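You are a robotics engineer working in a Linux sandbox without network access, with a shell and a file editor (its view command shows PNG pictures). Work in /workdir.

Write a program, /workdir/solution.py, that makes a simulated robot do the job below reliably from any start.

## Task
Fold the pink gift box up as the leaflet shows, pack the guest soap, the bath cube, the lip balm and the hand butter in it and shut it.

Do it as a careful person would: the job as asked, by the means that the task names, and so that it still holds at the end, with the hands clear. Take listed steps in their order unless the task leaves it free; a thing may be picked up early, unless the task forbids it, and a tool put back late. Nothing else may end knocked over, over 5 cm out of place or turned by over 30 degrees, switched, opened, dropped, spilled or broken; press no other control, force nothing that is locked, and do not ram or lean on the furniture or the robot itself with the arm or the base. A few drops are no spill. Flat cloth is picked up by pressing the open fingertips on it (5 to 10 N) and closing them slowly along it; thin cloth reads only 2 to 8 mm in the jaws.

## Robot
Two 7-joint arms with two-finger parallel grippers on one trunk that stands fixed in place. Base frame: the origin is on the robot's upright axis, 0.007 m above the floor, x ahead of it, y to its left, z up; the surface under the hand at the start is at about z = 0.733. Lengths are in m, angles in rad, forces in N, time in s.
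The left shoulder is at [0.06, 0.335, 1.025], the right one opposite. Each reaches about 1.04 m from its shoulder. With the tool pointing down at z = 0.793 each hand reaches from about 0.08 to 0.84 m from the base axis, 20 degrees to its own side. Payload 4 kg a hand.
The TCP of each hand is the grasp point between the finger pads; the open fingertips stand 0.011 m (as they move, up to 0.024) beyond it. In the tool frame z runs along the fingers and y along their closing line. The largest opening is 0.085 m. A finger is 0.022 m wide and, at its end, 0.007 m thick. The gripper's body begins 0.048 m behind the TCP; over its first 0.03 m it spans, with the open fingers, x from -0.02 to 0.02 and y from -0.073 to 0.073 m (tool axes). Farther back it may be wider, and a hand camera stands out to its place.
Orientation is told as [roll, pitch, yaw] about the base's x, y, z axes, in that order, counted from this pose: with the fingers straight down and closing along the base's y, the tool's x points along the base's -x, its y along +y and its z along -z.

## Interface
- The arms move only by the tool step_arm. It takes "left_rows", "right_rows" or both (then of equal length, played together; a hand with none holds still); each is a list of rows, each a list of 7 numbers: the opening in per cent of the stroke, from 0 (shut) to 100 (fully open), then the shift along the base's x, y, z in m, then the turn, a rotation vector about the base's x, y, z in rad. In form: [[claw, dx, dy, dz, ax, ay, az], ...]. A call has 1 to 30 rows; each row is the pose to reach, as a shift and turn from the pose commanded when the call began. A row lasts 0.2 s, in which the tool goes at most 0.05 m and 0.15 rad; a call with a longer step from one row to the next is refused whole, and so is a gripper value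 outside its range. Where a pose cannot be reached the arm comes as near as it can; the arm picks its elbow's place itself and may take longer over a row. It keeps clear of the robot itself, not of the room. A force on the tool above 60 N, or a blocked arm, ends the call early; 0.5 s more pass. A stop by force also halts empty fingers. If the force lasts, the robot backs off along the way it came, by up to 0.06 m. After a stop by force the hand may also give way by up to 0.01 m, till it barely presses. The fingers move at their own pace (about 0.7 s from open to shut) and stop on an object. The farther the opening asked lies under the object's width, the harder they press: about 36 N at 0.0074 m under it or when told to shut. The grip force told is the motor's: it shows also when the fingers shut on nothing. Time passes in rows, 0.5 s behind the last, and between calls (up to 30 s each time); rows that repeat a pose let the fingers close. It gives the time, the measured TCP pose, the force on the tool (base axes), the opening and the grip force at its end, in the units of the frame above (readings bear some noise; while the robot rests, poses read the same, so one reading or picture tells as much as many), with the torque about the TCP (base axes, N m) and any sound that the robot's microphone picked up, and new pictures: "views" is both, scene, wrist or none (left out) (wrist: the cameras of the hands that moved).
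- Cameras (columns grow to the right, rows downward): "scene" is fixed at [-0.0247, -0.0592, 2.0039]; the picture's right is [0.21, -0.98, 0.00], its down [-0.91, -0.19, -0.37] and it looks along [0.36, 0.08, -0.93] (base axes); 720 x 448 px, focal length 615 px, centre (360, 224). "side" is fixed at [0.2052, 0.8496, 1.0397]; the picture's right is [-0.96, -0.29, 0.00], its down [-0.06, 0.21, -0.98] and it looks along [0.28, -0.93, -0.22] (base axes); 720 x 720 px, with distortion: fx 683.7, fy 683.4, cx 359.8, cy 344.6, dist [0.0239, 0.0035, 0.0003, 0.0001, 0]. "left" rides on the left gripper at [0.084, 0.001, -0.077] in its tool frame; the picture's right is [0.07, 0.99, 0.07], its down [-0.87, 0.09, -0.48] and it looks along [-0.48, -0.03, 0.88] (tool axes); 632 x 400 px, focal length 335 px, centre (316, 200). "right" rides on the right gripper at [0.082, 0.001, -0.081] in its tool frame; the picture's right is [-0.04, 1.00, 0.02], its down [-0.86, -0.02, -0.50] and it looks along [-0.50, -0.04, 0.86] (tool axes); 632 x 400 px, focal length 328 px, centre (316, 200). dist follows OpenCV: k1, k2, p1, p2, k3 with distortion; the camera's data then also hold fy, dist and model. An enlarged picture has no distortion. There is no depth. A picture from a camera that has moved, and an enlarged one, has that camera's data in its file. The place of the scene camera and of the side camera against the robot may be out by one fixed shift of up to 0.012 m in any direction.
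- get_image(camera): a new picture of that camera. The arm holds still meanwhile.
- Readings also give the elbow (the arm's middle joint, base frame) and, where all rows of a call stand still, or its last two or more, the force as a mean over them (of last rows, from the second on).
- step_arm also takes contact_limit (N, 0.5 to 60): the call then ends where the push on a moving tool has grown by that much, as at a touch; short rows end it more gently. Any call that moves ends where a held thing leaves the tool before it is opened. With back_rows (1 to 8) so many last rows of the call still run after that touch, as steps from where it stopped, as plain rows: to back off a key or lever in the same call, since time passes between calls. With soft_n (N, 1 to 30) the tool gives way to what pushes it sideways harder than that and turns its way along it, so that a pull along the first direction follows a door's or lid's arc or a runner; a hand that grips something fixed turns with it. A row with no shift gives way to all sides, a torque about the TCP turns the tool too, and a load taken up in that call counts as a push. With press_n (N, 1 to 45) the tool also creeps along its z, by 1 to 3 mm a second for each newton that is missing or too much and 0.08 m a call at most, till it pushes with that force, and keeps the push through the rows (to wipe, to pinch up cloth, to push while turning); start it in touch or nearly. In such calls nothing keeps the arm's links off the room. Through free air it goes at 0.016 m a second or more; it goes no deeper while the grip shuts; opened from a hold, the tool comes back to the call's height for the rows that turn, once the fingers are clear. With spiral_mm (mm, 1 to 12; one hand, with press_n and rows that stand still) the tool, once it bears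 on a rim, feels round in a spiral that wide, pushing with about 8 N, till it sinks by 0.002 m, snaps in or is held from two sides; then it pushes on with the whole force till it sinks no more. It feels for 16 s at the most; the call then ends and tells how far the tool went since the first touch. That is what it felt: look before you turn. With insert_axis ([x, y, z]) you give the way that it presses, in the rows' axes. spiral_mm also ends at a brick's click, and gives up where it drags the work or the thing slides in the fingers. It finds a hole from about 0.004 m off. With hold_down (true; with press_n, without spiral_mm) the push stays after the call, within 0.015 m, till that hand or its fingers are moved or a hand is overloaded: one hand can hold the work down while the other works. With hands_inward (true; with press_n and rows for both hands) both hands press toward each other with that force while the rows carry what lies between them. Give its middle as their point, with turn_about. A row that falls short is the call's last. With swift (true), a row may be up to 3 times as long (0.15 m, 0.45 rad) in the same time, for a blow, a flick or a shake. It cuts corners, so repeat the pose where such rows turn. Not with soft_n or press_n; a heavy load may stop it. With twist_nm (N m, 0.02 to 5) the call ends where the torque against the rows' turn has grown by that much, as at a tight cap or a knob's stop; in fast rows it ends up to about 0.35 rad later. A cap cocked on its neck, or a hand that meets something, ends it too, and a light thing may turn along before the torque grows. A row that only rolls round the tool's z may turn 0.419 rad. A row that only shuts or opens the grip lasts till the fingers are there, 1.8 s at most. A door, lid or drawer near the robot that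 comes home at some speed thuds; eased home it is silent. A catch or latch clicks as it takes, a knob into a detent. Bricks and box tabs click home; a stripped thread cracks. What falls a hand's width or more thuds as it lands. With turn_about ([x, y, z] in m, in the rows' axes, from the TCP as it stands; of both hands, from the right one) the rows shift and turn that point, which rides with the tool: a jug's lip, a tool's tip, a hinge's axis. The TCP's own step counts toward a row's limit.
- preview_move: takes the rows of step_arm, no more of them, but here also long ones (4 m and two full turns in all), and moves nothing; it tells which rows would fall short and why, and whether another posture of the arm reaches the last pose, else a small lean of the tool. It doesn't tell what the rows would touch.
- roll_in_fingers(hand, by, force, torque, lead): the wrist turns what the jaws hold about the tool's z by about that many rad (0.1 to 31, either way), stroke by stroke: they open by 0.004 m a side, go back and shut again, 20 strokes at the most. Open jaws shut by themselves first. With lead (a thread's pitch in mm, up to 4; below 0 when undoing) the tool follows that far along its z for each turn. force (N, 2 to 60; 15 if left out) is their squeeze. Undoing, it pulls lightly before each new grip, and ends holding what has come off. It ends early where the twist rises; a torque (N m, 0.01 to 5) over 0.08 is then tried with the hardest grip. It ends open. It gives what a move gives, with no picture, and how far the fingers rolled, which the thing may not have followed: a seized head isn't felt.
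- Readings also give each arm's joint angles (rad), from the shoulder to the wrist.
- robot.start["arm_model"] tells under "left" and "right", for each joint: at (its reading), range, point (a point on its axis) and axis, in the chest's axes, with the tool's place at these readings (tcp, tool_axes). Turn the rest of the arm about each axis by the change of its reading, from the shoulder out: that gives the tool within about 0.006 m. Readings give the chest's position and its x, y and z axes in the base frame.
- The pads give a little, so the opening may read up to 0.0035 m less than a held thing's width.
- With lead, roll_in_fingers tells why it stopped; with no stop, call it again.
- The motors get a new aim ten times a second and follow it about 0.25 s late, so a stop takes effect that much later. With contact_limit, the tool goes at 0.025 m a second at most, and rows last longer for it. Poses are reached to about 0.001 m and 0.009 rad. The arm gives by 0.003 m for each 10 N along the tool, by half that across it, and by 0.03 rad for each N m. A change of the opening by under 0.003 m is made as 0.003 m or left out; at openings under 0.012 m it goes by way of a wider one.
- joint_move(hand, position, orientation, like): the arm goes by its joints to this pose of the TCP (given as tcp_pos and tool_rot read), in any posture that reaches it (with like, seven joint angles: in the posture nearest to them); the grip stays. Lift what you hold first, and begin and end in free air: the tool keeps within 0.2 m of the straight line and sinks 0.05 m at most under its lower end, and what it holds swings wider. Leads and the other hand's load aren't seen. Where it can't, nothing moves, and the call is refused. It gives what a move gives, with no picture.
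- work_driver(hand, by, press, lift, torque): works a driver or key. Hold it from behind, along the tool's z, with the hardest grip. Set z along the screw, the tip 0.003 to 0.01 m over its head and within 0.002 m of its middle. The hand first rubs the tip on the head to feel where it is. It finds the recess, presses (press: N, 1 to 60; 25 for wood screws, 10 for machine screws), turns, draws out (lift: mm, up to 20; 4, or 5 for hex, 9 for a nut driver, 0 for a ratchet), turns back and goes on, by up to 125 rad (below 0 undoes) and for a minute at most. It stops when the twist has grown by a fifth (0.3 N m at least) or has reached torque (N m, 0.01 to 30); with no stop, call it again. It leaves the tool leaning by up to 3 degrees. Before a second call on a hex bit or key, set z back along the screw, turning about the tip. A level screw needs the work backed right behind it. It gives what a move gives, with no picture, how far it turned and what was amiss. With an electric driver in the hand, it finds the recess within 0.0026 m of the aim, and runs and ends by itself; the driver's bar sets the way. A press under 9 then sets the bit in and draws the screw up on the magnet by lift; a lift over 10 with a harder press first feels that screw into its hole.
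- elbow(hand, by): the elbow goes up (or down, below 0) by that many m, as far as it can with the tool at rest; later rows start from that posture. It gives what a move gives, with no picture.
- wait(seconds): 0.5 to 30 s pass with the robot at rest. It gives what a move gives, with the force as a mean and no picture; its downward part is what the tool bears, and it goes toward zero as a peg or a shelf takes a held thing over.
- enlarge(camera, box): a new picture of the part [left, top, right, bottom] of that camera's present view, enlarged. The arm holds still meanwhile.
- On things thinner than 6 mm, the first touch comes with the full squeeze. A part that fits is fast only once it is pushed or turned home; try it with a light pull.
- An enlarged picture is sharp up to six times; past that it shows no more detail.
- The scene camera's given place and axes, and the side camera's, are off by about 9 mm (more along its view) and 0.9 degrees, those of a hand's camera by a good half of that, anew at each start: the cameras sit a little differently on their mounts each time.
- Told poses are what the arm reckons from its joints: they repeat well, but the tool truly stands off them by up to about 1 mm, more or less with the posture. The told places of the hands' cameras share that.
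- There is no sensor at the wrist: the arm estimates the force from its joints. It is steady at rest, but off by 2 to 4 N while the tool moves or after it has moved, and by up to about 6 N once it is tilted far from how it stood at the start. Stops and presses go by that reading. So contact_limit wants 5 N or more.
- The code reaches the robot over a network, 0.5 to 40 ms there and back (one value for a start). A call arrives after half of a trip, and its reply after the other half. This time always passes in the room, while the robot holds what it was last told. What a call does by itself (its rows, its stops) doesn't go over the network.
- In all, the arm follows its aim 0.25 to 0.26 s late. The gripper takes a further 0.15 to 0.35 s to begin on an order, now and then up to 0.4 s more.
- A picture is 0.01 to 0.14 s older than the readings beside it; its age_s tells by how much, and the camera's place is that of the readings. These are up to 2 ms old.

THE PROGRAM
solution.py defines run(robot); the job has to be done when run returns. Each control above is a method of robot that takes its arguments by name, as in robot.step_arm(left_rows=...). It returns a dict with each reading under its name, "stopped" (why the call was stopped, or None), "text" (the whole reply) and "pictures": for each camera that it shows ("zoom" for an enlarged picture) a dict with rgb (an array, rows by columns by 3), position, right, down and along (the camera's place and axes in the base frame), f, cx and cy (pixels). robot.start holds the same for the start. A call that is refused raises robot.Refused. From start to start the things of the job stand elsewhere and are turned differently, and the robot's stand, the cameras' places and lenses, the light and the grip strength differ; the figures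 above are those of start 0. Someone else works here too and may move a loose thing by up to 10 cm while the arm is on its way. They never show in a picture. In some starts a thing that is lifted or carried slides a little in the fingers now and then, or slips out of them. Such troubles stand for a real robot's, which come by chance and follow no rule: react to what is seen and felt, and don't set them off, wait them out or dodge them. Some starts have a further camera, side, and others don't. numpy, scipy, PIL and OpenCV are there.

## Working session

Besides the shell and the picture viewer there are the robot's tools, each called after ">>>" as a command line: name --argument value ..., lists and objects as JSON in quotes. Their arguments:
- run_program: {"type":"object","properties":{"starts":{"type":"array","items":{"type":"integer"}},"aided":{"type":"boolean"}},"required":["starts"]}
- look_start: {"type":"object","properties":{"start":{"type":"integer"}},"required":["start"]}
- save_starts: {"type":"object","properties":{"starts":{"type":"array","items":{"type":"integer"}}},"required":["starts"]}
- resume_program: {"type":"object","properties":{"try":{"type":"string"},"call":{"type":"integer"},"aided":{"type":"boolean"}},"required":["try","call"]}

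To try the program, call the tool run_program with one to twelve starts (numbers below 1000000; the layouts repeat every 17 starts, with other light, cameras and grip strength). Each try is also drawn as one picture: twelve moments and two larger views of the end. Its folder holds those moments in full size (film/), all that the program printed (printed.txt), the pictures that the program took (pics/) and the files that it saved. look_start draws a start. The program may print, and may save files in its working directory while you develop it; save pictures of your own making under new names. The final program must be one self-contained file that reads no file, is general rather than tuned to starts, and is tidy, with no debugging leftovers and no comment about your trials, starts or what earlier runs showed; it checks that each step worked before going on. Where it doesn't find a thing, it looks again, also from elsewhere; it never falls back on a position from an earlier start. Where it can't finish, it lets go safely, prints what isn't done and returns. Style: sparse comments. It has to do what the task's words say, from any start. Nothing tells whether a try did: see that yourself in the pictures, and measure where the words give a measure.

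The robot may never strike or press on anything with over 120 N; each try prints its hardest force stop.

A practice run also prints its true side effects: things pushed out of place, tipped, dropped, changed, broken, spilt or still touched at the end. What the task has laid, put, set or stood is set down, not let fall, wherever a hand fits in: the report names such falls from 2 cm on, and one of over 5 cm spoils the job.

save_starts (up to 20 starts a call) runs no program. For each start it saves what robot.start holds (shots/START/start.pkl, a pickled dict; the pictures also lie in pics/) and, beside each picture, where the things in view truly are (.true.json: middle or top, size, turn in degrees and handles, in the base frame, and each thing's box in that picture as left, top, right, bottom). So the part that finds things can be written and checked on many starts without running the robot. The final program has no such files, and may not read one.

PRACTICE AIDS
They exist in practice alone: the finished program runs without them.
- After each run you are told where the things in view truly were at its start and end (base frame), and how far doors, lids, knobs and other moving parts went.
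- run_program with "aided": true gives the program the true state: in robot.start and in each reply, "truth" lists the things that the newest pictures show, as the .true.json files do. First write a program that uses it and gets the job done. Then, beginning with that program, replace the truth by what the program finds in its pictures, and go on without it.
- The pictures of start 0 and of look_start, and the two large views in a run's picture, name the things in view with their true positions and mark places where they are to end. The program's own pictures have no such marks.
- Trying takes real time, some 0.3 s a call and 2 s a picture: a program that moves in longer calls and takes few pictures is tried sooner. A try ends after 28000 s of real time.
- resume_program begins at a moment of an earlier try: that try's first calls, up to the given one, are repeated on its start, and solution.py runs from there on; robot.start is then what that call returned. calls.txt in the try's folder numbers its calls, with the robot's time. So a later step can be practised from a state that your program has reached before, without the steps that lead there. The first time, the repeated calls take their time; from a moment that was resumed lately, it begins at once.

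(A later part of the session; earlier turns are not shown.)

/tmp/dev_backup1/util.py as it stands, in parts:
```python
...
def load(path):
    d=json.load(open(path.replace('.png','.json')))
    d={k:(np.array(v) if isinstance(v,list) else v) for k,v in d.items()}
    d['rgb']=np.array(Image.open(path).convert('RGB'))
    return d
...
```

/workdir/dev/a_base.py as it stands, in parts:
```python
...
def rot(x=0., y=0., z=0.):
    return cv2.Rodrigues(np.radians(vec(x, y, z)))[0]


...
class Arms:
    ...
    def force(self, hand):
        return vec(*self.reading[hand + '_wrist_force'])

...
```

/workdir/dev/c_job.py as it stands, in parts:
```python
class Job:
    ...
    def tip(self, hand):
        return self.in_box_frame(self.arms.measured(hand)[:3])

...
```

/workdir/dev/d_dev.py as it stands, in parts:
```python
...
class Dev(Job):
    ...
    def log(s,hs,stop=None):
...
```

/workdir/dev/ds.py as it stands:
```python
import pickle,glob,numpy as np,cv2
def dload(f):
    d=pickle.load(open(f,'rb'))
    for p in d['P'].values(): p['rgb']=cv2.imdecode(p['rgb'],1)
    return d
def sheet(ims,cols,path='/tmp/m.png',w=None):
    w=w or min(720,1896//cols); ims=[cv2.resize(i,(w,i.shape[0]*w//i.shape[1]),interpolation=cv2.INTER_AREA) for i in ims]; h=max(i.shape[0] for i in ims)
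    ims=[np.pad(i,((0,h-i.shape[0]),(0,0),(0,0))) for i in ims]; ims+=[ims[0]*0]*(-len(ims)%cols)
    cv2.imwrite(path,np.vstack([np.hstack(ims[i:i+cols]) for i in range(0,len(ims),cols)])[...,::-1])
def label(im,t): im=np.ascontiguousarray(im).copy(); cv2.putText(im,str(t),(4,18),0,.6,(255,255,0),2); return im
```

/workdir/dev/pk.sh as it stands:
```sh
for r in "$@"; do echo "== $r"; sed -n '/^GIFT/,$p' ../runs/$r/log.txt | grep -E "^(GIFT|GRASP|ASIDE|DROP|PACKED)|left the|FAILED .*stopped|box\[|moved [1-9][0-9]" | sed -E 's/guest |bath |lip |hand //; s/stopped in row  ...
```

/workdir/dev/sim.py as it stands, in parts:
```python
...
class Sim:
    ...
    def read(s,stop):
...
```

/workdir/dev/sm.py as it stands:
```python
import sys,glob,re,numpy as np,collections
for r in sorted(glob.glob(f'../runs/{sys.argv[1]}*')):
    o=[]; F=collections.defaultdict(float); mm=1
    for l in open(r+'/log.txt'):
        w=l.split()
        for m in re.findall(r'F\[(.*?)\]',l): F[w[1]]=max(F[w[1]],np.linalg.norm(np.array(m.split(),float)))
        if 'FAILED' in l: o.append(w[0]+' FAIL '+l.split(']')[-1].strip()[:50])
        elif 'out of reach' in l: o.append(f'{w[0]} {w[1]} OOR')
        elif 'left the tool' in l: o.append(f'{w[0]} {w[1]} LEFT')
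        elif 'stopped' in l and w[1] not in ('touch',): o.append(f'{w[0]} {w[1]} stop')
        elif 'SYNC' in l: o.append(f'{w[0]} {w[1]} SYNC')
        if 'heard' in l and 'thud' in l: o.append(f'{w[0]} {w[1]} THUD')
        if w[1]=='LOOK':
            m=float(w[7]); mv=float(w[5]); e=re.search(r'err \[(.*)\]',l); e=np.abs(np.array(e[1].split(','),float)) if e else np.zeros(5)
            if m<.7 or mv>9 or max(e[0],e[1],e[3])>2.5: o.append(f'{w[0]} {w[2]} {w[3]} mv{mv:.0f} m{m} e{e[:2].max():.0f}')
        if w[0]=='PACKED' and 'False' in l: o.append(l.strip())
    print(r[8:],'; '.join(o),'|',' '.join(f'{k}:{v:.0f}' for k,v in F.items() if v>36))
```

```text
truly, parts that move: pink gift box left lid wing turns from 90 (shut) to 0 (open) degrees: 0 at the start, 0 to 160.7 on the way, 94.9 at the end; pink gift box lid turns from 90 (shut) to 0 (open) degrees: -0 at the start, -1.9 to 91.4 on the way, 91.3 at the end; pink gift box back wall turns from 90 (shut) to 0 (open) degrees: -0 at the start, -0 to 152.3 on the way, 91.1 at the end; pink gift box left back ear turns from 90 (shut) to 0 (open) degrees: 0 at the start, -44.3 to 157 on the way, 89.5 at the end; pink gift box tuck flap turns from 90 (shut) to 0 (open) degrees: -0 at the start, -0 to 121.4 on the way, 88.2 at the end; pink gift box left outer wall turns from 90 (shut) to 0 (open) degrees: -0 at the start, -0.1 to 90.4 on the way, 89.5 at the end; pink gift box right lid wing turns from 90 (shut) to 0 (open) degrees: 0 at the start, -18.5 to 162.9 on the way, 93.9 at the end; pink gift box left wall top turns from 90 (shut) to 0 (open) degrees: 0 at the start, 0 to 98.2 on the way, 92.8 at the end
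The box is folded, packed and shut.

start 323: the program ran to its end; ended at 753 s after 505 calls; force stops 0; side effects: none; picture: runs/055_start323/film.png
truly, at the start (base frame, m): pink gift box middle [0.401, 0.168, 0.735], turned -143.0 degrees; guest soap middle [0.443, -0.129, 0.747], turned 4.0 degrees; pink gift box inside top [0.404, 0.165, 0.736], turned -143.0 degrees; bath cube middle [0.348, -0.189, 0.749], turned -96.0 degrees; lip balm middle [0.353, -0.122, 0.747], turned -90.0 degrees; hand butter middle [0.437, -0.191, 0.748], turned -90.0 degrees; gift tray middle [0.395, -0.156, 0.739], turned -90.0 degrees; pink gift box back wall middle [0.452, 0.102, 0.735], turned to -0.0 degrees (shut 90.0, open 0.0); pink gift box front wall middle [0.351, 0.233, 0.735], turned to 0.0 degrees (shut 90.0, open 0.0); pink gift box left outer wall middle [0.497, 0.241, 0.735], turned to -0.0 degrees (shut 90.0, open 0.0); pink gift box left back ear middle [0.539, 0.171, 0.735], turned to 0.0 degrees (shut 90.0, open 0.0); pink gift box left front ear middle [0.44, 0.3, 0.735], turned to -0.0 degrees (shut 90.0, open 0.0); pink gift box left wall top middle [0.522, 0.261, 0.735], turned to 0.0 degrees (shut 90.0, open 0.0); pink gift box right outer wall middle [0.306, 0.095, 0.735], turned to -0.0 degrees (shut 90.0, open 0.0); pink gift box tuck flap middle [0.549, -0.024, 0.735], turned to -0.0 degrees (shut 90.0, open 0.0); pink gift box right back ear middle [0.363, 0.035, 0.735], turned to 0.0 degrees (shut 90.0, open 0.0)
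truly, at the end (base frame, m): pink gift box middle [0.447, 0.109, 0.735], turned -88.0 degrees; guest soap middle [0.47, 0.074, 0.746], turned -90.0 degrees; pink gift box inside top [0.451, 0.109, 0.736], turned -88.0 degrees; bath cube middle [0.425, 0.071, 0.748], turned 0.0 degrees; lip balm middle [0.426, 0.144, 0.746], turned -11.0 degrees; hand butter middle [0.47, 0.145, 0.747], turned -10.0 degrees; pink gift box right wall top middle [0.449, 0.021, 0.793], turned to 92.9 degrees (shut 90.0, open 0.0); pink gift box left wall top middle [0.444, 0.197, 0.793], turned to 86.4 degrees (shut 90.0, open 0.0); pink gift box right outer wall middle [0.45, 0.018, 0.764], turned to 89.5 degrees (shut 90.0, open 0.0); pink gift box left outer wall middle [0.444, 0.2, 0.764], turned to 89.5 degrees (shut 90.0, open 0.0); pink gift box right front ear middle [0.419, 0.021, 0.763], turned to 89.5 degrees (shut 90.0, open 0.0); pink gift box left front ear middle [0.414, 0.196, 0.763], turned to 89.5 degrees (shut 90.0, open 0.0); pink gift box right inner wall middle [0.449, 0.025, 0.764], turned to 86.4 degrees (shut 90.0, open 0.0); pink gift box left inner wall middle [0.444, 0.193, 0.765], turned to 92.9 degrees (shut 90.0, open 0.0); pink gift box right lid wing middle [0.45, 0.031, 0.769], turned to 93.0 degrees (shut 90.0, open 0.0); pink gift box left lid wing middle [0.445, 0.187, 0.769], turned to 94.7 degrees (shut 90.0, open 0.0)
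truly, parts that move: pink gift box back wall turns from 90 (shut) to 0 (open) degrees: -0 at the start, -0 to 153.7 on the way, 91.1 at the end; pink gift box front wall turns from 90 (shut) to 0 (open) degrees: 0 at the start, 0 to 147.3 on the way, 89.3 at the end; pink gift box left outer wall turns from 90 (shut) to 0 (open) degrees: -0 at the start, -0.1 to 90.4 on the way, 89.5 at the end; pink gift box left back ear turns from 90 (shut) to 0 (open) degrees: 0 at the start, -48.8 to 156.8 on the way, 89.5 at the end; pink gift box left front ear turns from 90 (shut) to 0 (open) degrees: -0 at the start, -29.7 to 157.3 on the way, 89.5 at the end; pink gift box left wall top turns from 90 (shut) to 0 (open) degrees: 0 at the start, 0 to 98 on the way, 86.4 at the end; pink gift box right outer wall turns from 90 (shut) to 0 (open) degrees: -0 at the start, -0 to 90.4 on the way, 89.5 at the end; pink gift box tuck flap turns from 90 (shut) to 0 (open) degrees: -0 at the start, -0 to 121.4 on the way, 88.2 at the end
The box is folded, packed and shut.

start 324: the program ran to its end; ended at 708 s after 469 calls; force stops 0; side effects: none; picture: runs/055_start324/film.png
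truly, at the start (base frame, m): pink gift box middle [0.464, 0.179, 0.736], turned -106.0 degrees; guest soap middle [0.473, -0.147, 0.749], turned -16.0 degrees; pink gift box inside top [0.467, 0.178, 0.738], turned -106.0 degrees; bath cube middle [0.357, -0.168, 0.75], turned -116.0 degrees; lip balm middle [0.384, -0.109, 0.748], turned -110.0 degrees; hand butter middle [0.447, -0.203, 0.75], turned -110.0 degrees; gift tray middle [0.416, -0.155, 0.741], turned -110.0 degrees; pink gift box right outer wall middle [0.431, 0.063, 0.736], turned to -0.0 degrees (shut 90.0, open 0.0); pink gift box front wall middle [0.384, 0.201, 0.736], turned to 0.0 degrees (shut 90.0, open 0.0); pink gift box right front ear middle [0.355, 0.094, 0.736], turned to -0.0 degrees (shut 90.0, open 0.0); pink gift box right wall top middle [0.422, 0.032, 0.736], turned to 0.0 degrees (shut 90.0, open 0.0); pink gift box back wall middle [0.544, 0.156, 0.736], turned to -0.0 degrees (shut 90.0, open 0.0); pink gift box right back ear middle [0.512, 0.049, 0.736], turned to 0.0 degrees (shut 90.0, open 0.0); pink gift box right inner wall middle [0.413, 0.002, 0.736], turned to 0.0 degrees (shut 90.0, open 0.0); pink gift box left outer wall middle [0.496, 0.294, 0.736], turned to -0.0 degrees (shut 90.0, open 0.0); pink gift box left front ear middle [0.416, 0.308, 0.736], turned to -0.0 degrees (shut 90.0, open 0.0)
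truly, at the end (base frame, m): pink gift box middle [0.448, 0.109, 0.736], turned -88.0 degrees; guest soap middle [0.473, 0.077, 0.748], turned 90.0 degrees; pink gift box inside top [0.452, 0.109, 0.738], turned -88.0 degrees; bath cube middle [0.429, 0.074, 0.75], turned 0.0 degrees; lip balm middle [0.429, 0.146, 0.747], turned -29.0 degrees; hand butter middle [0.472, 0.147, 0.749], turned -29.0 degrees; pink gift box left wall top middle [0.445, 0.197, 0.795], turned to 86.5 degrees (shut 90.0, open 0.0); pink gift box right wall top middle [0.45, 0.021, 0.795], turned to 84.3 degrees (shut 90.0, open 0.0); pink gift box left outer wall middle [0.445, 0.2, 0.766], turned to 89.5 degrees (shut 90.0, open 0.0); pink gift box right outer wall middle [0.45, 0.018, 0.766], turned to 89.5 degrees (shut 90.0, open 0.0); pink gift box left front ear middle [0.415, 0.196, 0.764], turned to 89.5 degrees (shut 90.0, open 0.0); pink gift box left inner wall middle [0.445, 0.193, 0.766], turned to 92.8 degrees (shut 90.0, open 0.0); pink gift box right inner wall middle [0.45, 0.025, 0.766], turned to 94.9 degrees (shut 90.0, open 0.0); pink gift box right front ear middle [0.42, 0.021, 0.764], turned to 89.5 degrees (shut 90.0, open 0.0); pink gift box left lid wing middle [0.446, 0.187, 0.771], turned to 94.2 degrees (shut 90.0, open 0.0); pink gift box right lid wing middle [0.451, 0.031, 0.771], turned to 94.0 degrees (shut 90.0, open 0.0)
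truly, parts that move: pink gift box right outer wall turns from 90 (shut) to 0 (open) degrees: -0 at the start, -0 to 90.5 on the way, 89.5 at the end; pink gift box front wall turns from 90 (shut) to 0 (open) degrees: 0 at the start, 0 to 145.9 on the way, 89.3 at the end; pink gift box right front ear turns from 90 (shut) to 0 (open) degrees: -0 at the start, -26.5 to 156.5 on the way, 89.5 at the end; pink gift box right wall top turns from 90 (shut) to 0 (open) degrees: 0 at the start, 0 to 98.7 on the way, 84.3 at the end; pink gift box back wall turns from 90 (shut) to 0 (open) degrees: -0 at the start, -0 to 148.4 on the way, 91.1 at the end; pink gift box right back ear turns from 90 (shut) to 0 (open) degrees: 0 at the start, -27.4 to 157 on the way, 89.5 at the end; pink gift box right inner wall turns from 90 (shut) to 0 (open) degrees: 0 at the start, 0 to 110 on the way, 94.9 at the end; pink gift box left outer wall turns from 90 (shut) to 0 (open) degrees: -0 at the start, -0.1 to 90.4 on the way, 89.5 at the end
The box is folded, packed and shut.

start 325: the program ran to its end; ended at 712 s after 473 calls; force stops 0; side effects: none; picture: runs/055_start325/film.png
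truly, at the start (base frame, m): pink gift box middle [0.387, 0.213, 0.742], turned -94.0 degrees; guest soap middle [0.431, -0.135, 0.756], turned 8.0 degrees; pink gift box inside top [0.391, 0.213, 0.744], turned -94.0 degrees; bath cube middle [0.343, -0.202, 0.756], turned 123.0 degrees; lip balm middle [0.336, -0.135, 0.754], turned -86.0 degrees; hand butter middle [0.441, -0.213, 0.755], turned -3.0 degrees; gift tray middle [0.383, -0.168, 0.747], turned -86.0 degrees; pink gift box back wall middle [0.47, 0.207, 0.742], turned to -0.0 degrees (shut 90.0, open 0.0); pink gift box right back ear middle [0.461, 0.097, 0.742], turned to 0.0 degrees (shut 90.0, open 0.0); pink gift box right outer wall middle [0.379, 0.094, 0.742], turned to -0.0 degrees (shut 90.0, open 0.0); pink gift box right wall top middle [0.376, 0.061, 0.742], turned to 0.0 degrees (shut 90.0, open 0.0); pink gift box lid middle [0.551, 0.202, 0.742], turned to -0.0 degrees (shut 90.0, open 0.0); pink gift box front wall middle [0.305, 0.219, 0.742], turned to 0.0 degrees (shut 90.0, open 0.0); pink gift box right lid wing middle [0.545, 0.101, 0.742], turned to 0.0 degrees (shut 90.0, open 0.0); pink gift box right front ear middle [0.298, 0.108, 0.742], turned to -0.0 degrees (shut 90.0, open 0.0); pink gift box right inner wall middle [0.374, 0.03, 0.742], turned to 0.0 degrees (shut 90.0, open 0.0)
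truly, at the end (base frame, m): pink gift box middle [0.447, 0.11, 0.742], turned -89.0 degrees; guest soap middle [0.471, 0.079, 0.755], turned 90.0 degrees; pink gift box inside top [0.451, 0.11, 0.744], turned -89.0 degrees; bath cube middle [0.427, 0.075, 0.755], turned -180.0 degrees; lip balm middle [0.428, 0.148, 0.753], turned -9.0 degrees; hand butter middle [0.471, 0.148, 0.754], turned 72.0 degrees; pink gift box right wall top middle [0.449, 0.022, 0.801], turned to 88.5 degrees (shut 90.0, open 0.0); pink gift box left wall top middle [0.445, 0.198, 0.801], turned to 88.0 degrees (shut 90.0, open 0.0); pink gift box right outer wall middle [0.449, 0.019, 0.772], turned to 89.5 degrees (shut 90.0, open 0.0); pink gift box left outer wall middle [0.445, 0.201, 0.772], turned to 89.5 degrees (shut 90.0, open 0.0); pink gift box right inner wall middle [0.449, 0.026, 0.772], turned to 90.7 degrees (shut 90.0, open 0.0); pink gift box right front ear middle [0.418, 0.022, 0.77], turned to 89.5 degrees (shut 90.0, open 0.0); pink gift box left front ear middle [0.415, 0.197, 0.77], turned to 89.6 degrees (shut 90.0, open 0.0); pink gift box right lid wing middle [0.449, 0.033, 0.777], turned to 95.5 degrees (shut 90.0, open 0.0); pink gift box left inner wall middle [0.445, 0.194, 0.772], turned to 91.3 degrees (shut 90.0, open 0.0); pink gift box left lid wing middle [0.446, 0.188, 0.777], turned to 95.2 degrees (shut 90.0, open 0.0)
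truly, parts that move: pink gift box back wall turns from 90 (shut) to 0 (open) degrees: -0 at the start, -0 to 152.9 on the way, 91.1 at the end; pink gift box right back ear turns from 90 (shut) to 0 (open) degrees: 0 at the start, -45.5 to 158.1 on the way, 89.5 at the end; pink gift box right outer wall turns from 90 (shut) to 0 (open) degrees: -0 at the start, -0 to 90.4 on the way, 89.5 at the end; pink gift box right wall top turns from 90 (shut) to 0 (open) degrees: 0 at the start, 0 to 97.8 on the way, 88.5 at the end; pink gift box lid turns from 90 (shut) to 0 (open) degrees: -0 at the start, -1.8 to 91.5 on the way, 91.4 at the end; pink gift box front wall turns from 90 (shut) to 0 (open) degrees: 0 at the start, 0 to 146.9 on the way, 89.3 at the end; pink gift box right lid wing turns from 90 (shut) to 0 (open) degrees: 0 at the start, -15.7 to 163.7 on the way, 95.5 at the end; pink gift box right front ear turns from 90 (shut) to 0 (open) degrees: -0 at the start, -27.9 to 156.3 on the way, 89.5 at the end
The box is folded, packed and shut.

start 326: the program ran to its end; ended at 749 s after 494 calls; force stops 0; side effects: none; picture: runs/055_start326/film.png
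truly, at the start (base frame, m): pink gift box middle [0.373, 0.164, 0.744], turned -39.0 degrees; guest soap middle [0.397, -0.187, 0.757], turned -8.0 degrees; pink gift box inside top [0.376, 0.167, 0.746], turned -39.0 degrees; bath cube middle [0.281, -0.23, 0.758], turned -108.0 degrees; lip balm middle [0.302, -0.16, 0.756], turned -102.0 degrees; hand butter middle [0.378, -0.253, 0.758], turned -102.0 degrees; pink gift box right back ear middle [0.511, 0.158, 0.744], turned to 0.0 degrees (shut 90.0, open 0.0); pink gift box right outer wall middle [0.467, 0.089, 0.744], turned to -0.0 degrees (shut 90.0, open 0.0); pink gift box right lid wing middle [0.555, 0.229, 0.744], turned to 0.0 degrees (shut 90.0, open 0.0); pink gift box right wall top middle [0.492, 0.068, 0.744], turned to 0.0 degrees (shut 90.0, open 0.0); pink gift box right inner wall middle [0.517, 0.048, 0.744], turned to 0.0 degrees (shut 90.0, open 0.0); pink gift box back wall middle [0.426, 0.229, 0.744], turned to -0.0 degrees (shut 90.0, open 0.0); pink gift box lid middle [0.477, 0.292, 0.744], turned to -0.0 degrees (shut 90.0, open 0.0); leaflet middle [0.749, 0.03, 0.876], turned -98.0 degrees; pink gift box right front ear middle [0.408, 0.031, 0.744], turned to -0.0 degrees (shut 90.0, open 0.0); gift tray middle [0.34, -0.206, 0.749], turned -102.0 degrees
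truly, at the end (base frame, m): pink gift box middle [0.446, 0.11, 0.744], turned -90.0 degrees; guest soap middle [0.469, 0.076, 0.756], turned 90.0 degrees; pink gift box inside top [0.45, 0.11, 0.746], turned -90.0 degrees; bath cube middle [0.425, 0.074, 0.757], turned -1.0 degrees; lip balm middle [0.427, 0.146, 0.755], turned -26.0 degrees; hand butter middle [0.468, 0.147, 0.756], turned -26.0 degrees; pink gift box left wall top middle [0.445, 0.197, 0.803], turned to 82.7 degrees (shut 90.0, open 0.0); pink gift box right wall top middle [0.447, 0.022, 0.803], turned to 86.7 degrees (shut 90.0, open 0.0); pink gift box left outer wall middle [0.445, 0.201, 0.774], turned to 89.6 degrees (shut 90.0, open 0.0); pink gift box right outer wall middle [0.447, 0.018, 0.774], turned to 89.5 degrees (shut 90.0, open 0.0); pink gift box left front ear middle [0.415, 0.197, 0.772], turned to 89.5 degrees (shut 90.0, open 0.0); pink gift box left inner wall middle [0.445, 0.193, 0.775], turned to 96.5 degrees (shut 90.0, open 0.0); pink gift box right inner wall middle [0.447, 0.026, 0.774], turned to 92.6 degrees (shut 90.0, open 0.0); pink gift box right front ear middle [0.416, 0.022, 0.772], turned to 89.5 degrees (shut 90.0, open 0.0); pink gift box left lid wing middle [0.446, 0.187, 0.779], turned to 94.9 degrees (shut 90.0, open 0.0); pink gift box right lid wing middle [0.447, 0.032, 0.779], turned to 95.2 degrees (shut 90.0, open 0.0)
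truly, parts that move: pink gift box right back ear turns from 90 (shut) to 0 (open) degrees: 0 at the start, -35.1 to 157.1 on the way, 89.5 at the end; pink gift box right outer wall turns from 90 (shut) to 0 (open) degrees: -0 at the start, -0 to 90.4 on the way, 89.5 at the end; pink gift box right lid wing turns from 90 (shut) to 0 (open) degrees: 0 at the start, -18.9 to 166.6 on the way, 95.2 at the end; pink gift box right wall top turns from 90 (shut) to 0 (open) degrees: 0 at the start, 0 to 97.8 on the way, 86.7 at the end; pink gift box right inner wall turns from 90 (shut) to 0 (open) degrees: 0 at the start, 0 to 109.7 on the way, 92.6 at the end; pink gift box back wall turns from 90 (shut) to 0 (open) degrees: -0 at the start, -0 to 150.6 on the way, 91.1 at the end; pink gift box lid turns from 90 (shut) to 0 (open) degrees: -0 at the start, -1.5 to 91.4 on the way, 91.4 at the end; pink gift box right front ear turns from 90 (shut) to 0 (open) degrees: -0 at the start, -27.9 to 158.1 on the way, 89.5 at the end
562.7 FAILED ['hover'] an arm was stopped: out of reach
The box is folded, packed and shut.

start 327: the program ran to its end; ended at 728 s after 495 calls; force stops 0; side effects: none; picture: runs/055_start327/film.png
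truly, at the start (base frame, m): pink gift box middle [0.412, 0.23, 0.741], turned -106.0 degrees; guest soap middle [0.471, -0.077, 0.753], turned 24.0 degrees; pink gift box inside top [0.415, 0.229, 0.742], turned -106.0 degrees; bath cube middle [0.381, -0.171, 0.753], turned -55.0 degrees; lip balm middle [0.384, -0.102, 0.752], turned -70.0 degrees; hand butter middle [0.49, -0.141, 0.754], turned -70.0 degrees; gift tray middle [0.436, -0.121, 0.745], turned -70.0 degrees; pink gift box left outer wall middle [0.444, 0.346, 0.741], turned to -0.0 degrees (shut 90.0, open 0.0); pink gift box left back ear middle [0.52, 0.315, 0.741], turned to 0.0 degrees (shut 90.0, open 0.0); pink gift box back wall middle [0.492, 0.208, 0.741], turned to -0.0 degrees (shut 90.0, open 0.0); pink gift box left wall top middle [0.453, 0.377, 0.741], turned to 0.0 degrees (shut 90.0, open 0.0); pink gift box left inner wall middle [0.461, 0.408, 0.741], turned to 0.0 degrees (shut 90.0, open 0.0); pink gift box left front ear middle [0.363, 0.359, 0.741], turned to -0.0 degrees (shut 90.0, open 0.0); pink gift box front wall middle [0.332, 0.253, 0.741], turned to 0.0 degrees (shut 90.0, open 0.0); pink gift box left lid wing middle [0.598, 0.283, 0.741], turned to 0.0 degrees (shut 90.0, open 0.0); pink gift box lid middle [0.57, 0.186, 0.741], turned to -0.0 degrees (shut 90.0, open 0.0)
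truly, at the end (base frame, m): pink gift box middle [0.446, 0.111, 0.741], turned -90.0 degrees; guest soap middle [0.469, 0.078, 0.752], turned 89.0 degrees; pink gift box inside top [0.45, 0.111, 0.742], turned -90.0 degrees; bath cube middle [0.423, 0.074, 0.753], turned -1.0 degrees; lip balm middle [0.427, 0.146, 0.752], turned 7.0 degrees; hand butter middle [0.469, 0.146, 0.753], turned 17.0 degrees; pink gift box left wall top middle [0.445, 0.198, 0.799], turned to 90.3 degrees (shut 90.0, open 0.0); pink gift box right wall top middle [0.446, 0.023, 0.798], turned to 93.0 degrees (shut 90.0, open 0.0); gift tray middle [0.438, -0.119, 0.745], turned -70.0 degrees; pink gift box left outer wall middle [0.445, 0.202, 0.77], turned to 89.5 degrees (shut 90.0, open 0.0); pink gift box right outer wall middle [0.446, 0.02, 0.77], turned to 89.5 degrees (shut 90.0, open 0.0); pink gift box left front ear middle [0.414, 0.198, 0.769], turned to 89.5 degrees (shut 90.0, open 0.0); pink gift box left inner wall middle [0.445, 0.195, 0.77], turned to 89.0 degrees (shut 90.0, open 0.0); pink gift box right front ear middle [0.416, 0.023, 0.769], turned to 89.5 degrees (shut 90.0, open 0.0); pink gift box left lid wing middle [0.446, 0.188, 0.775], turned to 95.2 degrees (shut 90.0, open 0.0); pink gift box right inner wall middle [0.446, 0.027, 0.77], turned to 86.3 degrees (shut 90.0, open 0.0)
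truly, parts that move: pink gift box left outer wall turns from 90 (shut) to 0 (open) degrees: -0 at the start, -0.1 to 90.4 on the way, 89.5 at the end; pink gift box left back ear turns from 90 (shut) to 0 (open) degrees: 0 at the start, -20.2 to 155.5 on the way, 89.5 at the end; pink gift box back wall turns from 90 (shut) to 0 (open) degrees: -0 at the start, -0 to 146.3 on the way, 91.1 at the end; pink gift box left wall top turns from 90 (shut) to 0 (open) degrees: 0 at the start, 0 to 98.1 on the way, 90.3 at the end; pink gift box left inner wall turns from 90 (shut) to 0 (open) degrees: 0 at the start, 0 to 103.1 on the way, 89 at the end; pink gift box left front ear turns from 90 (shut) to 0 (open) degrees: -0 at the start, -25 to 158.1 on the way, 89.5 at the end; pink gift box front wall turns from 90 (shut) to 0 (open) degrees: 0 at the start, 0 to 145.3 on the way, 89.3 at the end; pink gift box left lid wing turns from 90 (shut) to 0 (open) degrees: 0 at the start, 0 to 161.2 on the way, 95.2 at the end
411.8 FAILED ['hover'] an arm was stopped: stopped in row 4 (right hand): the held thing left the tool; the commanded pose is now the
The box is folded, packed and shut.

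start 328: the program ran to its end; ended at 743 s after 511 calls; force stops 0; side effects: none; picture: runs/055_start328/film.png
truly, at the start (base frame, m): pink gift box middle [0.489, 0.091, 0.741], turned -42.0 degrees; guest soap middle [0.477, -0.267, 0.753], turned 9.0 degrees; pink gift box inside top [0.492, 0.094, 0.742], turned -42.0 degrees; bath cube middle [0.376, -0.353, 0.754], turned -150.0 degrees; lip balm middle [0.379, -0.269, 0.753], turned -85.0 degrees; hand butter middle [0.492, -0.328, 0.755], turned 161.0 degrees; pink gift box right outer wall middle [0.579, 0.011, 0.741], turned to -0.0 degrees (shut 90.0, open 0.0); pink gift box right wall top middle [0.603, -0.01, 0.741], turned to 0.0 degrees (shut 90.0, open 0.0); pink gift box right front ear middle [0.518, -0.044, 0.741], turned to -0.0 degrees (shut 90.0, open 0.0); pink gift box right back ear middle [0.626, 0.078, 0.741], turned to 0.0 degrees (shut 90.0, open 0.0); pink gift box front wall middle [0.434, 0.03, 0.741], turned to 0.0 degrees (shut 90.0, open 0.0); pink gift box right inner wall middle [0.626, -0.031, 0.741], turned to 0.0 degrees (shut 90.0, open 0.0); pink gift box back wall middle [0.545, 0.153, 0.741], turned to -0.0 degrees (shut 90.0, open 0.0); gift tray middle [0.428, -0.3, 0.745], turned -85.0 degrees; pink gift box right lid wing middle [0.674, 0.147, 0.741], turned to 0.0 degrees (shut 90.0, open 0.0); pink gift box lid middle [0.599, 0.214, 0.741], turned to -0.0 degrees (shut 90.0, open 0.0)
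truly, at the end (base frame, m): pink gift box middle [0.447, 0.11, 0.741], turned -89.0 degrees; guest soap middle [0.47, 0.078, 0.752], turned 90.0 degrees; pink gift box inside top [0.451, 0.11, 0.742], turned -89.0 degrees; bath cube middle [0.425, 0.073, 0.753], turned -90.0 degrees; lip balm middle [0.426, 0.146, 0.752], turned -5.0 degrees; hand butter middle [0.469, 0.148, 0.754], turned -118.0 degrees; pink gift box left wall top middle [0.445, 0.198, 0.799], turned to 88.6 degrees (shut 90.0, open 0.0); pink gift box right wall top middle [0.448, 0.022, 0.799], turned to 93.7 degrees (shut 90.0, open 0.0); pink gift box left outer wall middle [0.445, 0.201, 0.77], turned to 89.5 degrees (shut 90.0, open 0.0); pink gift box right outer wall middle [0.448, 0.019, 0.77], turned to 89.5 degrees (shut 90.0, open 0.0); pink gift box left front ear middle [0.415, 0.197, 0.769], turned to 89.5 degrees (shut 90.0, open 0.0); pink gift box left inner wall middle [0.445, 0.194, 0.77], turned to 90.7 degrees (shut 90.0, open 0.0); pink gift box right front ear middle [0.418, 0.022, 0.769], turned to 89.5 degrees (shut 90.0, open 0.0); pink gift box left lid wing middle [0.446, 0.187, 0.776], turned to 95.8 degrees (shut 90.0, open 0.0); pink gift box right inner wall middle [0.448, 0.026, 0.77], turned to 85.6 degrees (shut 90.0, open 0.0); pink gift box right lid wing middle [0.449, 0.032, 0.775], turned to 93.4 degrees (shut 90.0, open 0.0)
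truly, parts that move: pink gift box right outer wall turns from 90 (shut) to 0 (open) degrees: -0 at the start, -0 to 90.4 on the way, 89.5 at the end; pink gift box right wall top turns from 90 (shut) to 0 (open) degrees: 0 at the start, 0 to 98 on the way, 93.7 at the end; pink gift box right front ear turns from 90 (shut) to 0 (open) degrees: -0 at the start, -27.7 to 157.9 on the way, 89.5 at the end; pink gift box right back ear turns from 90 (shut) to 0 (open) degrees: 0 at the start, -35.9 to 155.8 on the way, 89.5 at the end; pink gift box front wall turns from 90 (shut) to 0 (open) degrees: 0 at the start, 0 to 146.3 on the way, 89.3 at the end; pink gift box right inner wall turns from 90 (shut) to 0 (open) degrees: 0 at the start, 0 to 109.3 on the way, 85.6 at the end; pink gift box back wall turns from 90 (shut) to 0 (open) degrees: -0 at the start, -0 to 150.9 on the way, 91.1 at the end; pink gift box right lid wing turns from 90 (shut) to 0 (open) degrees: 0 at the start, -15 to 163.1 on the way, 93.4 at the end
The box is folded, packed and shut.

start 329: the program ran to its end; ended at 751 s after 495 calls; force stops 0; side effects: none; picture: runs/055_start329/film.png
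truly, at the start (base frame, m): pink gift box middle [0.412, 0.363, 0.749], turned -58.0 degrees; guest soap middle [0.44, -0.006, 0.762], turned 6.0 degrees; pink gift box inside top [0.415, 0.365, 0.751], turned -58.0 degrees; bath cube middle [0.345, -0.067, 0.764], turned -94.0 degrees; lip balm middle [0.347, -0.004, 0.761], turned -88.0 degrees; hand butter middle [0.437, -0.066, 0.763], turned -88.0 degrees; pink gift box lid middle [0.551, 0.45, 0.749], turned to -0.0 degrees (shut 90.0, open 0.0); pink gift box left lid wing middle [0.498, 0.536, 0.749], turned to 0.0 degrees (shut 90.0, open 0.0); pink gift box back wall middle [0.482, 0.407, 0.749], turned to -0.0 degrees (shut 90.0, open 0.0); pink gift box left back ear middle [0.422, 0.5, 0.749], turned to 0.0 degrees (shut 90.0, open 0.0); gift tray middle [0.392, -0.034, 0.754], turned -88.0 degrees; pink gift box tuck flap middle [0.617, 0.492, 0.749], turned to -0.0 degrees (shut 90.0, open 0.0); pink gift box right lid wing middle [0.605, 0.365, 0.749], turned to 0.0 degrees (shut 90.0, open 0.0); pink gift box left outer wall middle [0.348, 0.465, 0.749], turned to -0.0 degrees (shut 90.0, open 0.0); pink gift box right back ear middle [0.54, 0.312, 0.749], turned to 0.0 degrees (shut 90.0, open 0.0); pink gift box left wall top middle [0.331, 0.492, 0.749], turned to 0.0 degrees (shut 90.0, open 0.0)
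truly, at the end (base frame, m): pink gift box middle [0.449, 0.205, 0.749], turned -89.0 degrees; guest soap middle [0.471, 0.171, 0.76], turned 90.0 degrees; pink gift box inside top [0.453, 0.205, 0.751], turned -89.0 degrees; bath cube middle [0.427, 0.17, 0.762], turned 0.0 degrees; lip balm middle [0.429, 0.242, 0.76], turned -7.0 degrees; hand butter middle [0.468, 0.241, 0.762], turned -6.0 degrees; pink gift box left wall top middle [0.447, 0.292, 0.807], turned to 89.0 degrees (shut 90.0, open 0.0); pink gift box right wall top middle [0.45, 0.117, 0.808], turned to 85.0 degrees (shut 90.0, open 0.0); pink gift box left outer wall middle [0.447, 0.296, 0.778], turned to 89.5 degrees (shut 90.0, open 0.0); pink gift box right outer wall middle [0.45, 0.114, 0.778], turned to 89.5 degrees (shut 90.0, open 0.0); pink gift box left front ear middle [0.417, 0.292, 0.777], turned to 89.5 degrees (shut 90.0, open 0.0); pink gift box left inner wall middle [0.447, 0.289, 0.779], turned to 90.3 degrees (shut 90.0, open 0.0); gift tray middle [0.392, -0.034, 0.754], turned -88.0 degrees; pink gift box right inner wall middle [0.45, 0.121, 0.779], turned to 94.2 degrees (shut 90.0, open 0.0); pink gift box right front ear middle [0.42, 0.117, 0.777], turned to 89.5 degrees (shut 90.0, open 0.0); pink gift box left lid wing middle [0.448, 0.281, 0.784], turned to 97.9 degrees (shut 90.0, open 0.0)
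truly, parts that move: pink gift box lid turns from 90 (shut) to 0 (open) degrees: -0 at the start, -1.7 to 91.4 on the way, 91.3 at the end; pink gift box left lid wing turns from 90 (shut) to 0 (open) degrees: 0 at the start, 0 to 165.4 on the way, 97.9 at the end; pink gift box back wall turns from 90 (shut) to 0 (open) degrees: -0 at the start, -0 to 148.1 on the way, 91.1 at the end; pink gift box left back ear turns from 90 (shut) to 0 (open) degrees: 0 at the start, -25.7 to 155.3 on the way, 89.5 at the end; pink gift box tuck flap turns from 90 (shut) to 0 (open) degrees: -0 at the start, -0 to 123.9 on the way, 88.3 at the end; pink gift box right lid wing turns from 90 (shut) to 0 (open) degrees: 0 at the start, -15.5 to 167.3 on the way, 95.8 at the end; pink gift box left outer wall turns from 90 (shut) to 0 (open) degrees: -0 at the start, -0.1 to 90.4 on the way, 89.5 at the end; pink gift box right back ear turns from 90 (shut) to 0 (open) degrees: 0 at the start, -25.7 to 156.2 on the way, 89.5 at the end
The box is folded, packed and shut.
```

```bash
cd /workdir/dev; mkdir -p bak2; cp a_base.py b_eyes.py c_job.py bak2/; python3 sm.py 055; bash pk.sh 055_start327 | head -12; grep -E "^562" ../runs/055_start326/log.txt | cut -c1-220; python3 - <<'EOF'
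import json,glob
for r in sorted(glob.glob('../runs/055*')):
    L=[json.loads(l) for l in open(r+'/states.txt')]
    s=[s for s in L if s['fn']=='slide_box'][0]; t=[s for s in L if s['fn']=='fold_tuck_flap']
    print(r[-3:],[round(x,1) for x in s['q']['right']],[round(x,1) for x in t[0]['q']['right']],round(min(x['el']['right'][2] for x in t),2),'min elbow',[ (round(min(x['el'][h][2] for x in L),2),min(L,key=lambda x:x['el'][h][2])['fn']) for h in ('left','right')])
EOF
```

```text
055_start320 289.9 d23 lift_side mv5 m0.74 e5; 716.2 close_lid SYNC | left_side:41
055_start321 155.7 d14 back_wall mv11 m0.9 e0; 287.1 d23 lift_side mv4 m0.8 e4; 520.6 grasp stop; 703.1 close_lid SYNC | 
055_start322 399.1 fold SYNC; 696.7 close_lid SYNC | left_side:38
055_start323 443.3 set_aside stop; 473.2 put stop; 748.6 close_lid SYNC | left_side:38
055_start324 157.5 d14 back_wall mv12 m0.82 e0; 222.1 d20 ront_wall mv2 m0.93 e3; 319.8 d28 lift_side mv4 m0.78 e4; 367.6 d30 lift_side mv1 m0.82 e3; 406.7 fold SYNC; 587.8 d55 tuck_flap mv2 m0.79 e3; 704.5 close_lid SYNC; 708.3 d64 close_lid mv3 m0.85 e3 | 
055_start325 79.7 d11 ck_crease mv5 m0.92 e3; 282.6 d23 lift_side mv3 m0.71 e4; 397.6 d31 fold mv27 m0.91 e0; 594.1 d58 tuck_flap mv3 m0.84 e3; 708.9 close_lid SYNC; 712.0 d67 close_lid mv2 m0.79 e3 | left_side:38
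055_start326 83.2 d11 ck_crease mv4 m0.84 e3; 562.7 tuck_flap OOR; 562.7 FAIL an arm was stopped: out of reach; 745.7 close_lid SYNC | 
055_start327 90.6 d12 ront_wall mv11 m0.89 e0; 156.0 d14 back_wall mv16 m0.79 e0; 411.8 put LEFT; 411.8 FAIL an arm was stopped: stopped in row 4 (right hand):; PACKED guest soap False [302 34 14]; 477.1 grasp stop; 724.9 close_lid SYNC | 
055_start328 456.8 grasp stop; 739.8 close_lid SYNC | 
055_start329 171.9 d14 back_wall mv13 m0.9 e0; 452.4 put OOR; 453.1 put OOR; 748.2 close_lid SYNC | 
== 055_start327
GIFT d33 soap [301 35] 53x35x20 flat err [-1 -1] z14 tilt 0
GRASP spin 64 w 53 gap 53 True
411.8 put Re[237 -7 -41]F[1 1 1] Rrot[6 -0 -50] the held thing left the tool
411.8 FAILED ['hover'] an arm was stopped: the held thing left the tool
PACKED soap False [302 34 14]
GIFT d40 soap [301 35] 53x34x20 flat err [-0 -0] z14 tilt 0
GRASP spin 61 w 53 gap 53 True
PACKED soap True [32 22 13]
GIFT d45 cube [399 -52] 33x33x23 flat err [-1 -0] z14 tilt 0
GRASP spin 54 w 33 gap 32 True
PACKED cube True [37 -21 14]
562.7 tuck_flap Re[15 -25 1]F[3 -2 0] Rrot[0 28 30] right hand out of reach, approached as far as the arm can: row 4 (row 4: joint 7 at its end (1 is at the shoulder); short by 0.004 m and 0.07 rad)
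562.7 FAILED ['hover'] an arm was stopped: out of reach
320 [-0.5, 1.0, -1.5, 2.1, 1.0, 0.6, 0.1] [-0.8, 1.7, -1.4, 1.8, -0.2, 0.6, -1.1] 0.98 min elbow [(0.93, 'hold_down'), (0.98, 'fold_tuck_flap')]
321 [-0.5, 1.0, -1.5, 2.0, 1.0, 0.6, 0.1] [-0.8, 1.6, -1.3, 1.8, -0.2, 0.6, -1.1] 0.99 min elbow [(0.95, 'hold_down'), (0.99, 'fold_tuck_flap')]
322 [-0.6, 1.1, -1.6, 2.0, 1.0, 0.7, 0.3] [-0.8, 1.6, -1.3, 1.8, -0.3, 0.6, -1.1] 0.98 min elbow [(0.96, 'tuck_lid_in'), (0.98, 'fold_tuck_flap')]
323 [-0.4, 1.3, -1.8, 2.2, 1.6, 0.9, -0.5] [-0.8, 2.0, -1.7, 1.8, 0.6, 0.7, -1.9] 0.87 min elbow [(0.9, 'hold_down'), (0.87, 'fold_tuck_flap')]
324 [-0.4, 0.9, -1.3, 1.9, 0.7, 0.5, 0.5] [-0.8, 1.5, -1.1, 1.8, -0.6, 0.7, -0.8] 0.97 min elbow [(0.92, 'hold_down'), (0.97, 'fold_tuck_flap')]
325 [-0.5, 1.1, -1.6, 2.1, 1.1, 0.6, 0.1] [-0.8, 1.7, -1.4, 1.8, -0.1, 0.6, -1.1] 0.97 min elbow [(0.93, 'hold_down'), (0.97, 'fold_tuck_flap')]
326 [0.9, 0.4, 0.6, 2.2, 1.8, -0.9, -0.9] [0.7, 0.9, 1.1, 2.0, 1.6, -2.0, -3.1] 1.13 min elbow [(0.93, 'lower_lid'), (1.02, 'close_lid')]
327 [-0.3, 0.9, -1.3, 1.9, 0.8, 0.4, 0.3] [-0.8, 1.6, -1.2, 1.8, -0.4, 0.6, -0.9] 1.0 min elbow [(0.91, 'hold_down'), (1.0, 'fold_tuck_flap')]
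328 [-0.5, 1.1, -1.5, 1.9, 0.8, 0.7, 0.5] [-0.8, 1.6, -1.2, 1.8, -0.5, 0.6, -0.9] 1.0 min elbow [(0.95, 'lower_lid'), (1.0, 'fold_tuck_flap')]
329 [-0.1, 1.3, -1.7, 1.9, 1.5, 0.9, -0.5] [-0.6, 2.0, -1.8, 1.8, 0.9, 0.5, -2.1] 0.85 min elbow [(0.88, 'fold_back_ear'), (0.85, 'fold_tuck_flap')]
```

```bash
cd /workdir/dev; awk '$1>340 && $1<399' ../runs/055_start325/log.txt | cut -c1-150; echo; for r in ../runs/055*; do echo $(basename $r) $(grep -E "^[0-9.]+ hold_down" $r/log.txt | cut -d' ' -f3- | tr '\n' '|' | cut -c1-170); done;  awk '$1>448 && $1<458' ../runs/055_start329/log.txt | cut -c1-250
```

```text
340.6 seat_tabs riw=98
346.4 hold_down Re[-4 0 -3]F[-1 -2 15] rwt=88 riw=91
349.7 t_wall_go bw=88
350.7 LOOK d29 t_wall_go moved 3 match 0.89
356.3 lift_side low=47
357.3 LOOK d30 lift_side moved 1 match 0.87 low~46
360.6 roll_side liw=3 lwt=4 low=85
362.8 roll_side liw=10 lwt=90 low=88
372.3 roll_side liw=57 lwt=98 lbe=90 lfe=90
373.5 roll_side liw=65 lwt=95 low=90 clicks=0
374.6 roll_side liw=80 lwt=84
375.7 roll_side liw=92 lwt=76
376.8 roll_side liw=101 lwt=72
378.6 seat_tabs liw=110 lwt=69
379.7 seat_tabs Le[1 1 3]F[-2 1 12]
381.4 seat_tabs Le[3 -0 -0]F[5 1 2] box[-1 -1 3 0 1] lwt=71
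382.6 seat_tabs Le[3 -0 3]F[1 -1 7]
384.3 seat_tabs Le[5 0 1]F[5 2 3] Lgap9.1 box[-3 -1 4 0 1]
385.4 seat_tabs Le[4 0 3]F[2 3 10] Lgap9.1 box[-4 -1 1 0 0]
386.8 seat_tabs box[-3 -1 4 0 2] liw=103 lwt=76
387.7 seat_tabs box[-3 -1 4 0 2]
389.0 seat_tabs box[-3 -1 5 0 2]
390.1 seat_tabs box[-3 -1 2 0 0] liw=99 lwt=80 heard: click, click clicks=2
392.5 hold_down Le[3 1 -3]F[2 0 16] box[-3 -1 1 0 0] liw=91 lwt=88
396.5 fold box[27 -2 1 0 0]
397.6 fold box[27 -2 1 0 0]
397.6 LOOK d31 fold moved 27 match 0.91 low~93 row~91

055_start320 Re[-1 -0 -0]F[3 -2 15] rwt=93 riw=88|Le[1 -0 -2]F[2 -2 15] box[-4 -1 1 -0 0] liw=98 lwt=81 heard: click, click clicks=2|Le[-0 1 -7]F[-2 1 28]|
055_start321 Re[-1 1 0]F[2 -1 15] box[1 -3 1 0 0] rwt=92 riw=88|Le[1 -0 -1]F[-1 -4 15] liw=88 lwt=93|Le[0 1 -8]F[-2 2 27]|
055_start322 Re[-2 1 -1]F[2 0 15] riw=87 rwt=94|Le[3 0 -3]F[1 -2 14] lwt=93 liw=88|Le[1 0 -8]F[-4 2 28]|
055_start323 Re[-1 -0 0]F[3 -2 15] riw=91 rwt=89|Le[2 0 -3]F[2 -1 13] box[-4 -3 1 0 0] lwt=86 liw=93 heard: click, click clicks=2|Le[1 -1 -8]F[-3 -1 28]|
055_start324 Re[-1 0 -2]F[1 -2 15] box[6 -3 0 0 0] rwt=84 riw=95|Le[1 0 -0]F[-2 -1 15] liw=94 lwt=87|Le[1 0 -9]F[1 0 27]|
055_start325 Re[-4 0 -3]F[-1 -2 15] rwt=88 riw=91|Le[3 1 -3]F[2 0 16] box[-3 -1 1 0 0] liw=91 lwt=88|Le[1 1 -8]F[-4 0 28]|
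055_start326 Re[-4 1 -3]F[-2 -2 14] rwt=86 riw=93|Le[0 0 1]F[-2 -1 15] liw=97 lwt=82|Le[1 -0 -8]F[-1 1 28]|
055_start327 Re[-2 0 0]F[2 -2 15] riw=90 rwt=90|Le[1 -1 -1]F[0 -3 15] lwt=90 liw=90|Le[1 0 -8]F[-0 0 27]|
055_start328 Re[-2 0 -1]F[1 -4 15] box[1 -3 1 1 0] rwt=94 riw=86|Le[1 0 0]F[-0 -1 15] liw=94 lwt=86|Le[2 -0 -8]F[0 6 28]|
055_start329 Re[-3 -0 -2]F[-1 -1 14] rwt=83|Le[1 0 -3]F[4 -1 14] lwt=90 liw=91|Le[1 1 -8]F[-0 4 28]|
452.4 put Re[4 -2 -1]F[-1 0 1] SYNC right hand out of reach, approached as far as the arm can: row 18 (row 18: joint 4 at its end (1 is at the shoulder); short by 0.005 m and 0.017 rad)
453.1 put Re[3 -2 -1]F[-1 -0 1] SYNC right hand out of reach, approached as far as the arm can: row 1 (row 1: joint 4 at its end (1 is at the shoulder); short by 0.004 m and 0.017 rad)
```

```bash
cd /workdir/dev; cat > g12.py <<'EOF'
from ds import *
import sys
for f in ('a_base.py','b_eyes.py','c_job.py'): exec(open(f).read())
for r in sorted(glob.glob(f'../runs/{sys.argv[1]}*')):
    fs=[f for f in sorted(glob.glob(r+'/d0[23]*.pkl')) if pickle.load(open(f,'rb'))['fn']=='lift_side']
    d=pickle.load(open(fs[-1],'rb')); j=Job.__new__(Job); b=d['T']['pink gift box']; j.box={**d['box'],'x':b['centre'][0]*1000,'y':b['centre'][1]*1000,'yaw':b['yaw']}
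    j.arms=Arms.__new__(Arms); j.arms.reading=d['r']; j.arms.aim=d['aim']
    print(r[8:],j.tip('right').round(),(j.arms.force('right')@rot(z=b['yaw'])).round(),[l.strip()[:90] for l in open(r+'/log.txt') if l.split()[1]=='fold'])
EOF
python3 g12.py 055; python3 g12.py 052; awk '$2>388 && $2<398' ../runs/055_start325/calls.txt | tr '\n' ';'; for r in ../runs/04[6-8]* ../runs/052* ../runs/055*; do echo -n "$(basename $r | cut -c10-): $(grep -E "heard.*click" $r/log.txt | awk '{print $1}' | while read t; do python3 - <<EOF
import json
L=[json.loads(l) for l in open('$r/states.txt')]
i=[k for k,s in enumerate(L) if abs(s['t']-$t)<.05][0]
k=i
while L[k]['fn']!='roll_side': k-=1
print(i-k,end=' ')
EOF
done); "; done
```

```text
055_start320 [80. -6. 61.] [ 3. -2. 14.] ['412.7 fold box[-5 -1 1 -0 0]', '413.7 fold box[-5 -1 1 -0 0]']
055_start321 [79. -2. 61.] [ 2. -1. 15.] ['402.3 fold Le[-0 0 -5]F[-2 -2 2]']
055_start322 [79. -4. 60.] [ 3. -0. 15.] ['399.1 fold Le[-0 0 -8]F[-1 -0 1] SYNC Re[0 0 -9]F[1 1 -1] SYNC']
055_start323 [79. -3. 61.] [ 2. -1. 14.] ['410.2 fold box[-4 -3 1 0 0]', '411.2 fold box[-4 -3 1 0 0]']
055_start324 [74. -4. 59.] [-0. -3. 16.] ['406.7 fold Le[0 0 -5]F[1 0 -0] SYNC box[5 -3 0 0 0]', '407.7 fold box[5 -3 0 0 0]']
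055_start325 [76. -4. 59.] [-1. -1. 16.] ['396.5 fold box[27 -2 1 0 0]', '397.6 fold box[27 -2 1 0 0]']
055_start326 [76. -3. 58.] [-1. -2. 15.] ['398.6 fold box[5 -1 0 -0 0]', '399.6 fold box[5 -1 0 -0 0]']
055_start327 [79. -4. 61.] [ 2. -2. 15.] ['393.0 fold box[3 -2 1 0 0]', '394.1 fold box[3 -2 1 0 0]']
055_start328 [79. -4. 60.] [ 1. -3. 15.] []
055_start329 [75. -5. 59.] [-0. -1. 15.] []
052_start305 [80. -5. 61.] [ 2. -1. 14.] ['390.6 fold Re[-2 -0 7]F[-2 -2 0] SYNC']
052_start310 [81. -5. 61.] [ 0. -1. 12.] []
052_start312 [80. -4. 61.] [ 4. -1. 12.] []
052_start313 [81. -7. 61.] [ 1. -1. 14.] []
052_start314 [80. -4. 62.] [ 2. -2. 13.] ['394.4 fold box[-6 -1 1 0 0]', '395.4 fold box[-6 -1 1 0 0]']
052_start315 [80. -4. 61.] [ 2. -2. 14.] []
246 389.0 s step_arm;247 390.1 s step_arm;248 392.5 s step_arm;249 395.6 s step_arm;250 396.5 s step_arm;251 397.6 s wait;252 397.6 s get_image;253 397.6 s get_image;102: 10 10 ; 107: 10 10 ; 109: 1 ; 116: 10 2 ; 200: 0 ; 201: 2 ; 202: 10 ; 203: 1 ; 201: 2 1 ; 202: 2 2 ; 204: 10 ; 205: 10 1 ; 206: 0 ; 207: 10 3 ; 208: 10 10 ; 209: 10 10 ; 210: 2 10 ; 211: 1 ; 212: 5 ; 213: 10 2 ; 305: 0 ; 310: 10 2 ; 312: 2 2 ; 313: 2 2 ; 314: 2 10 ; 315: 5 ; 320: 11 ; 321: 0 ; 322: 10 ; 323: 10 11 ; 324: 10 10 ; 325: 10 ; 326: 1 2 ; 327: ; 328: 0 2 ; 329: 10 10 ; 
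```

```bash
cd /workdir/dev; python3 - <<'EOF'
import json,glob,collections
C=collections.Counter()
for r in sorted(glob.glob('../runs/04[6-8]*')+glob.glob('../runs/05[25]*')):
    L=[json.loads(l) for l in open(r+'/states.txt')]
    calls=[(float(l.split()[1]),l.split()[3]) for l in open(r+'/calls.txt')]
    if not any('fold' in l.split()[1:2] and 'Re[' in l and 'SYNC' in l for l in open(r+'/log.txt')): continue
    i0=max(k for k,s in enumerate(L) if s['fn']=='lift_side'); o=[]
    for k in range(i0+1,i0+22):
        n=sum(L[k-1]['t']+.05<t<L[k]['t']+.05 and c=='step_arm' for t,c in calls)
        if n>1: o.append((k-i0,L[k]['fn'],n))
    print(r[8:],o)
EOF
```

```text
046_start200 [(8, 'roll_side', 2)]
046_start203 [(10, 'seat_tabs', 2)]
048_start211 [(6, 'roll_side', 2), (15, 'fold', 2)]
052_start305 [(7, 'roll_side', 2), (8, 'roll_side', 2)]
055_start322 [(9, 'seat_tabs', 2)]
```

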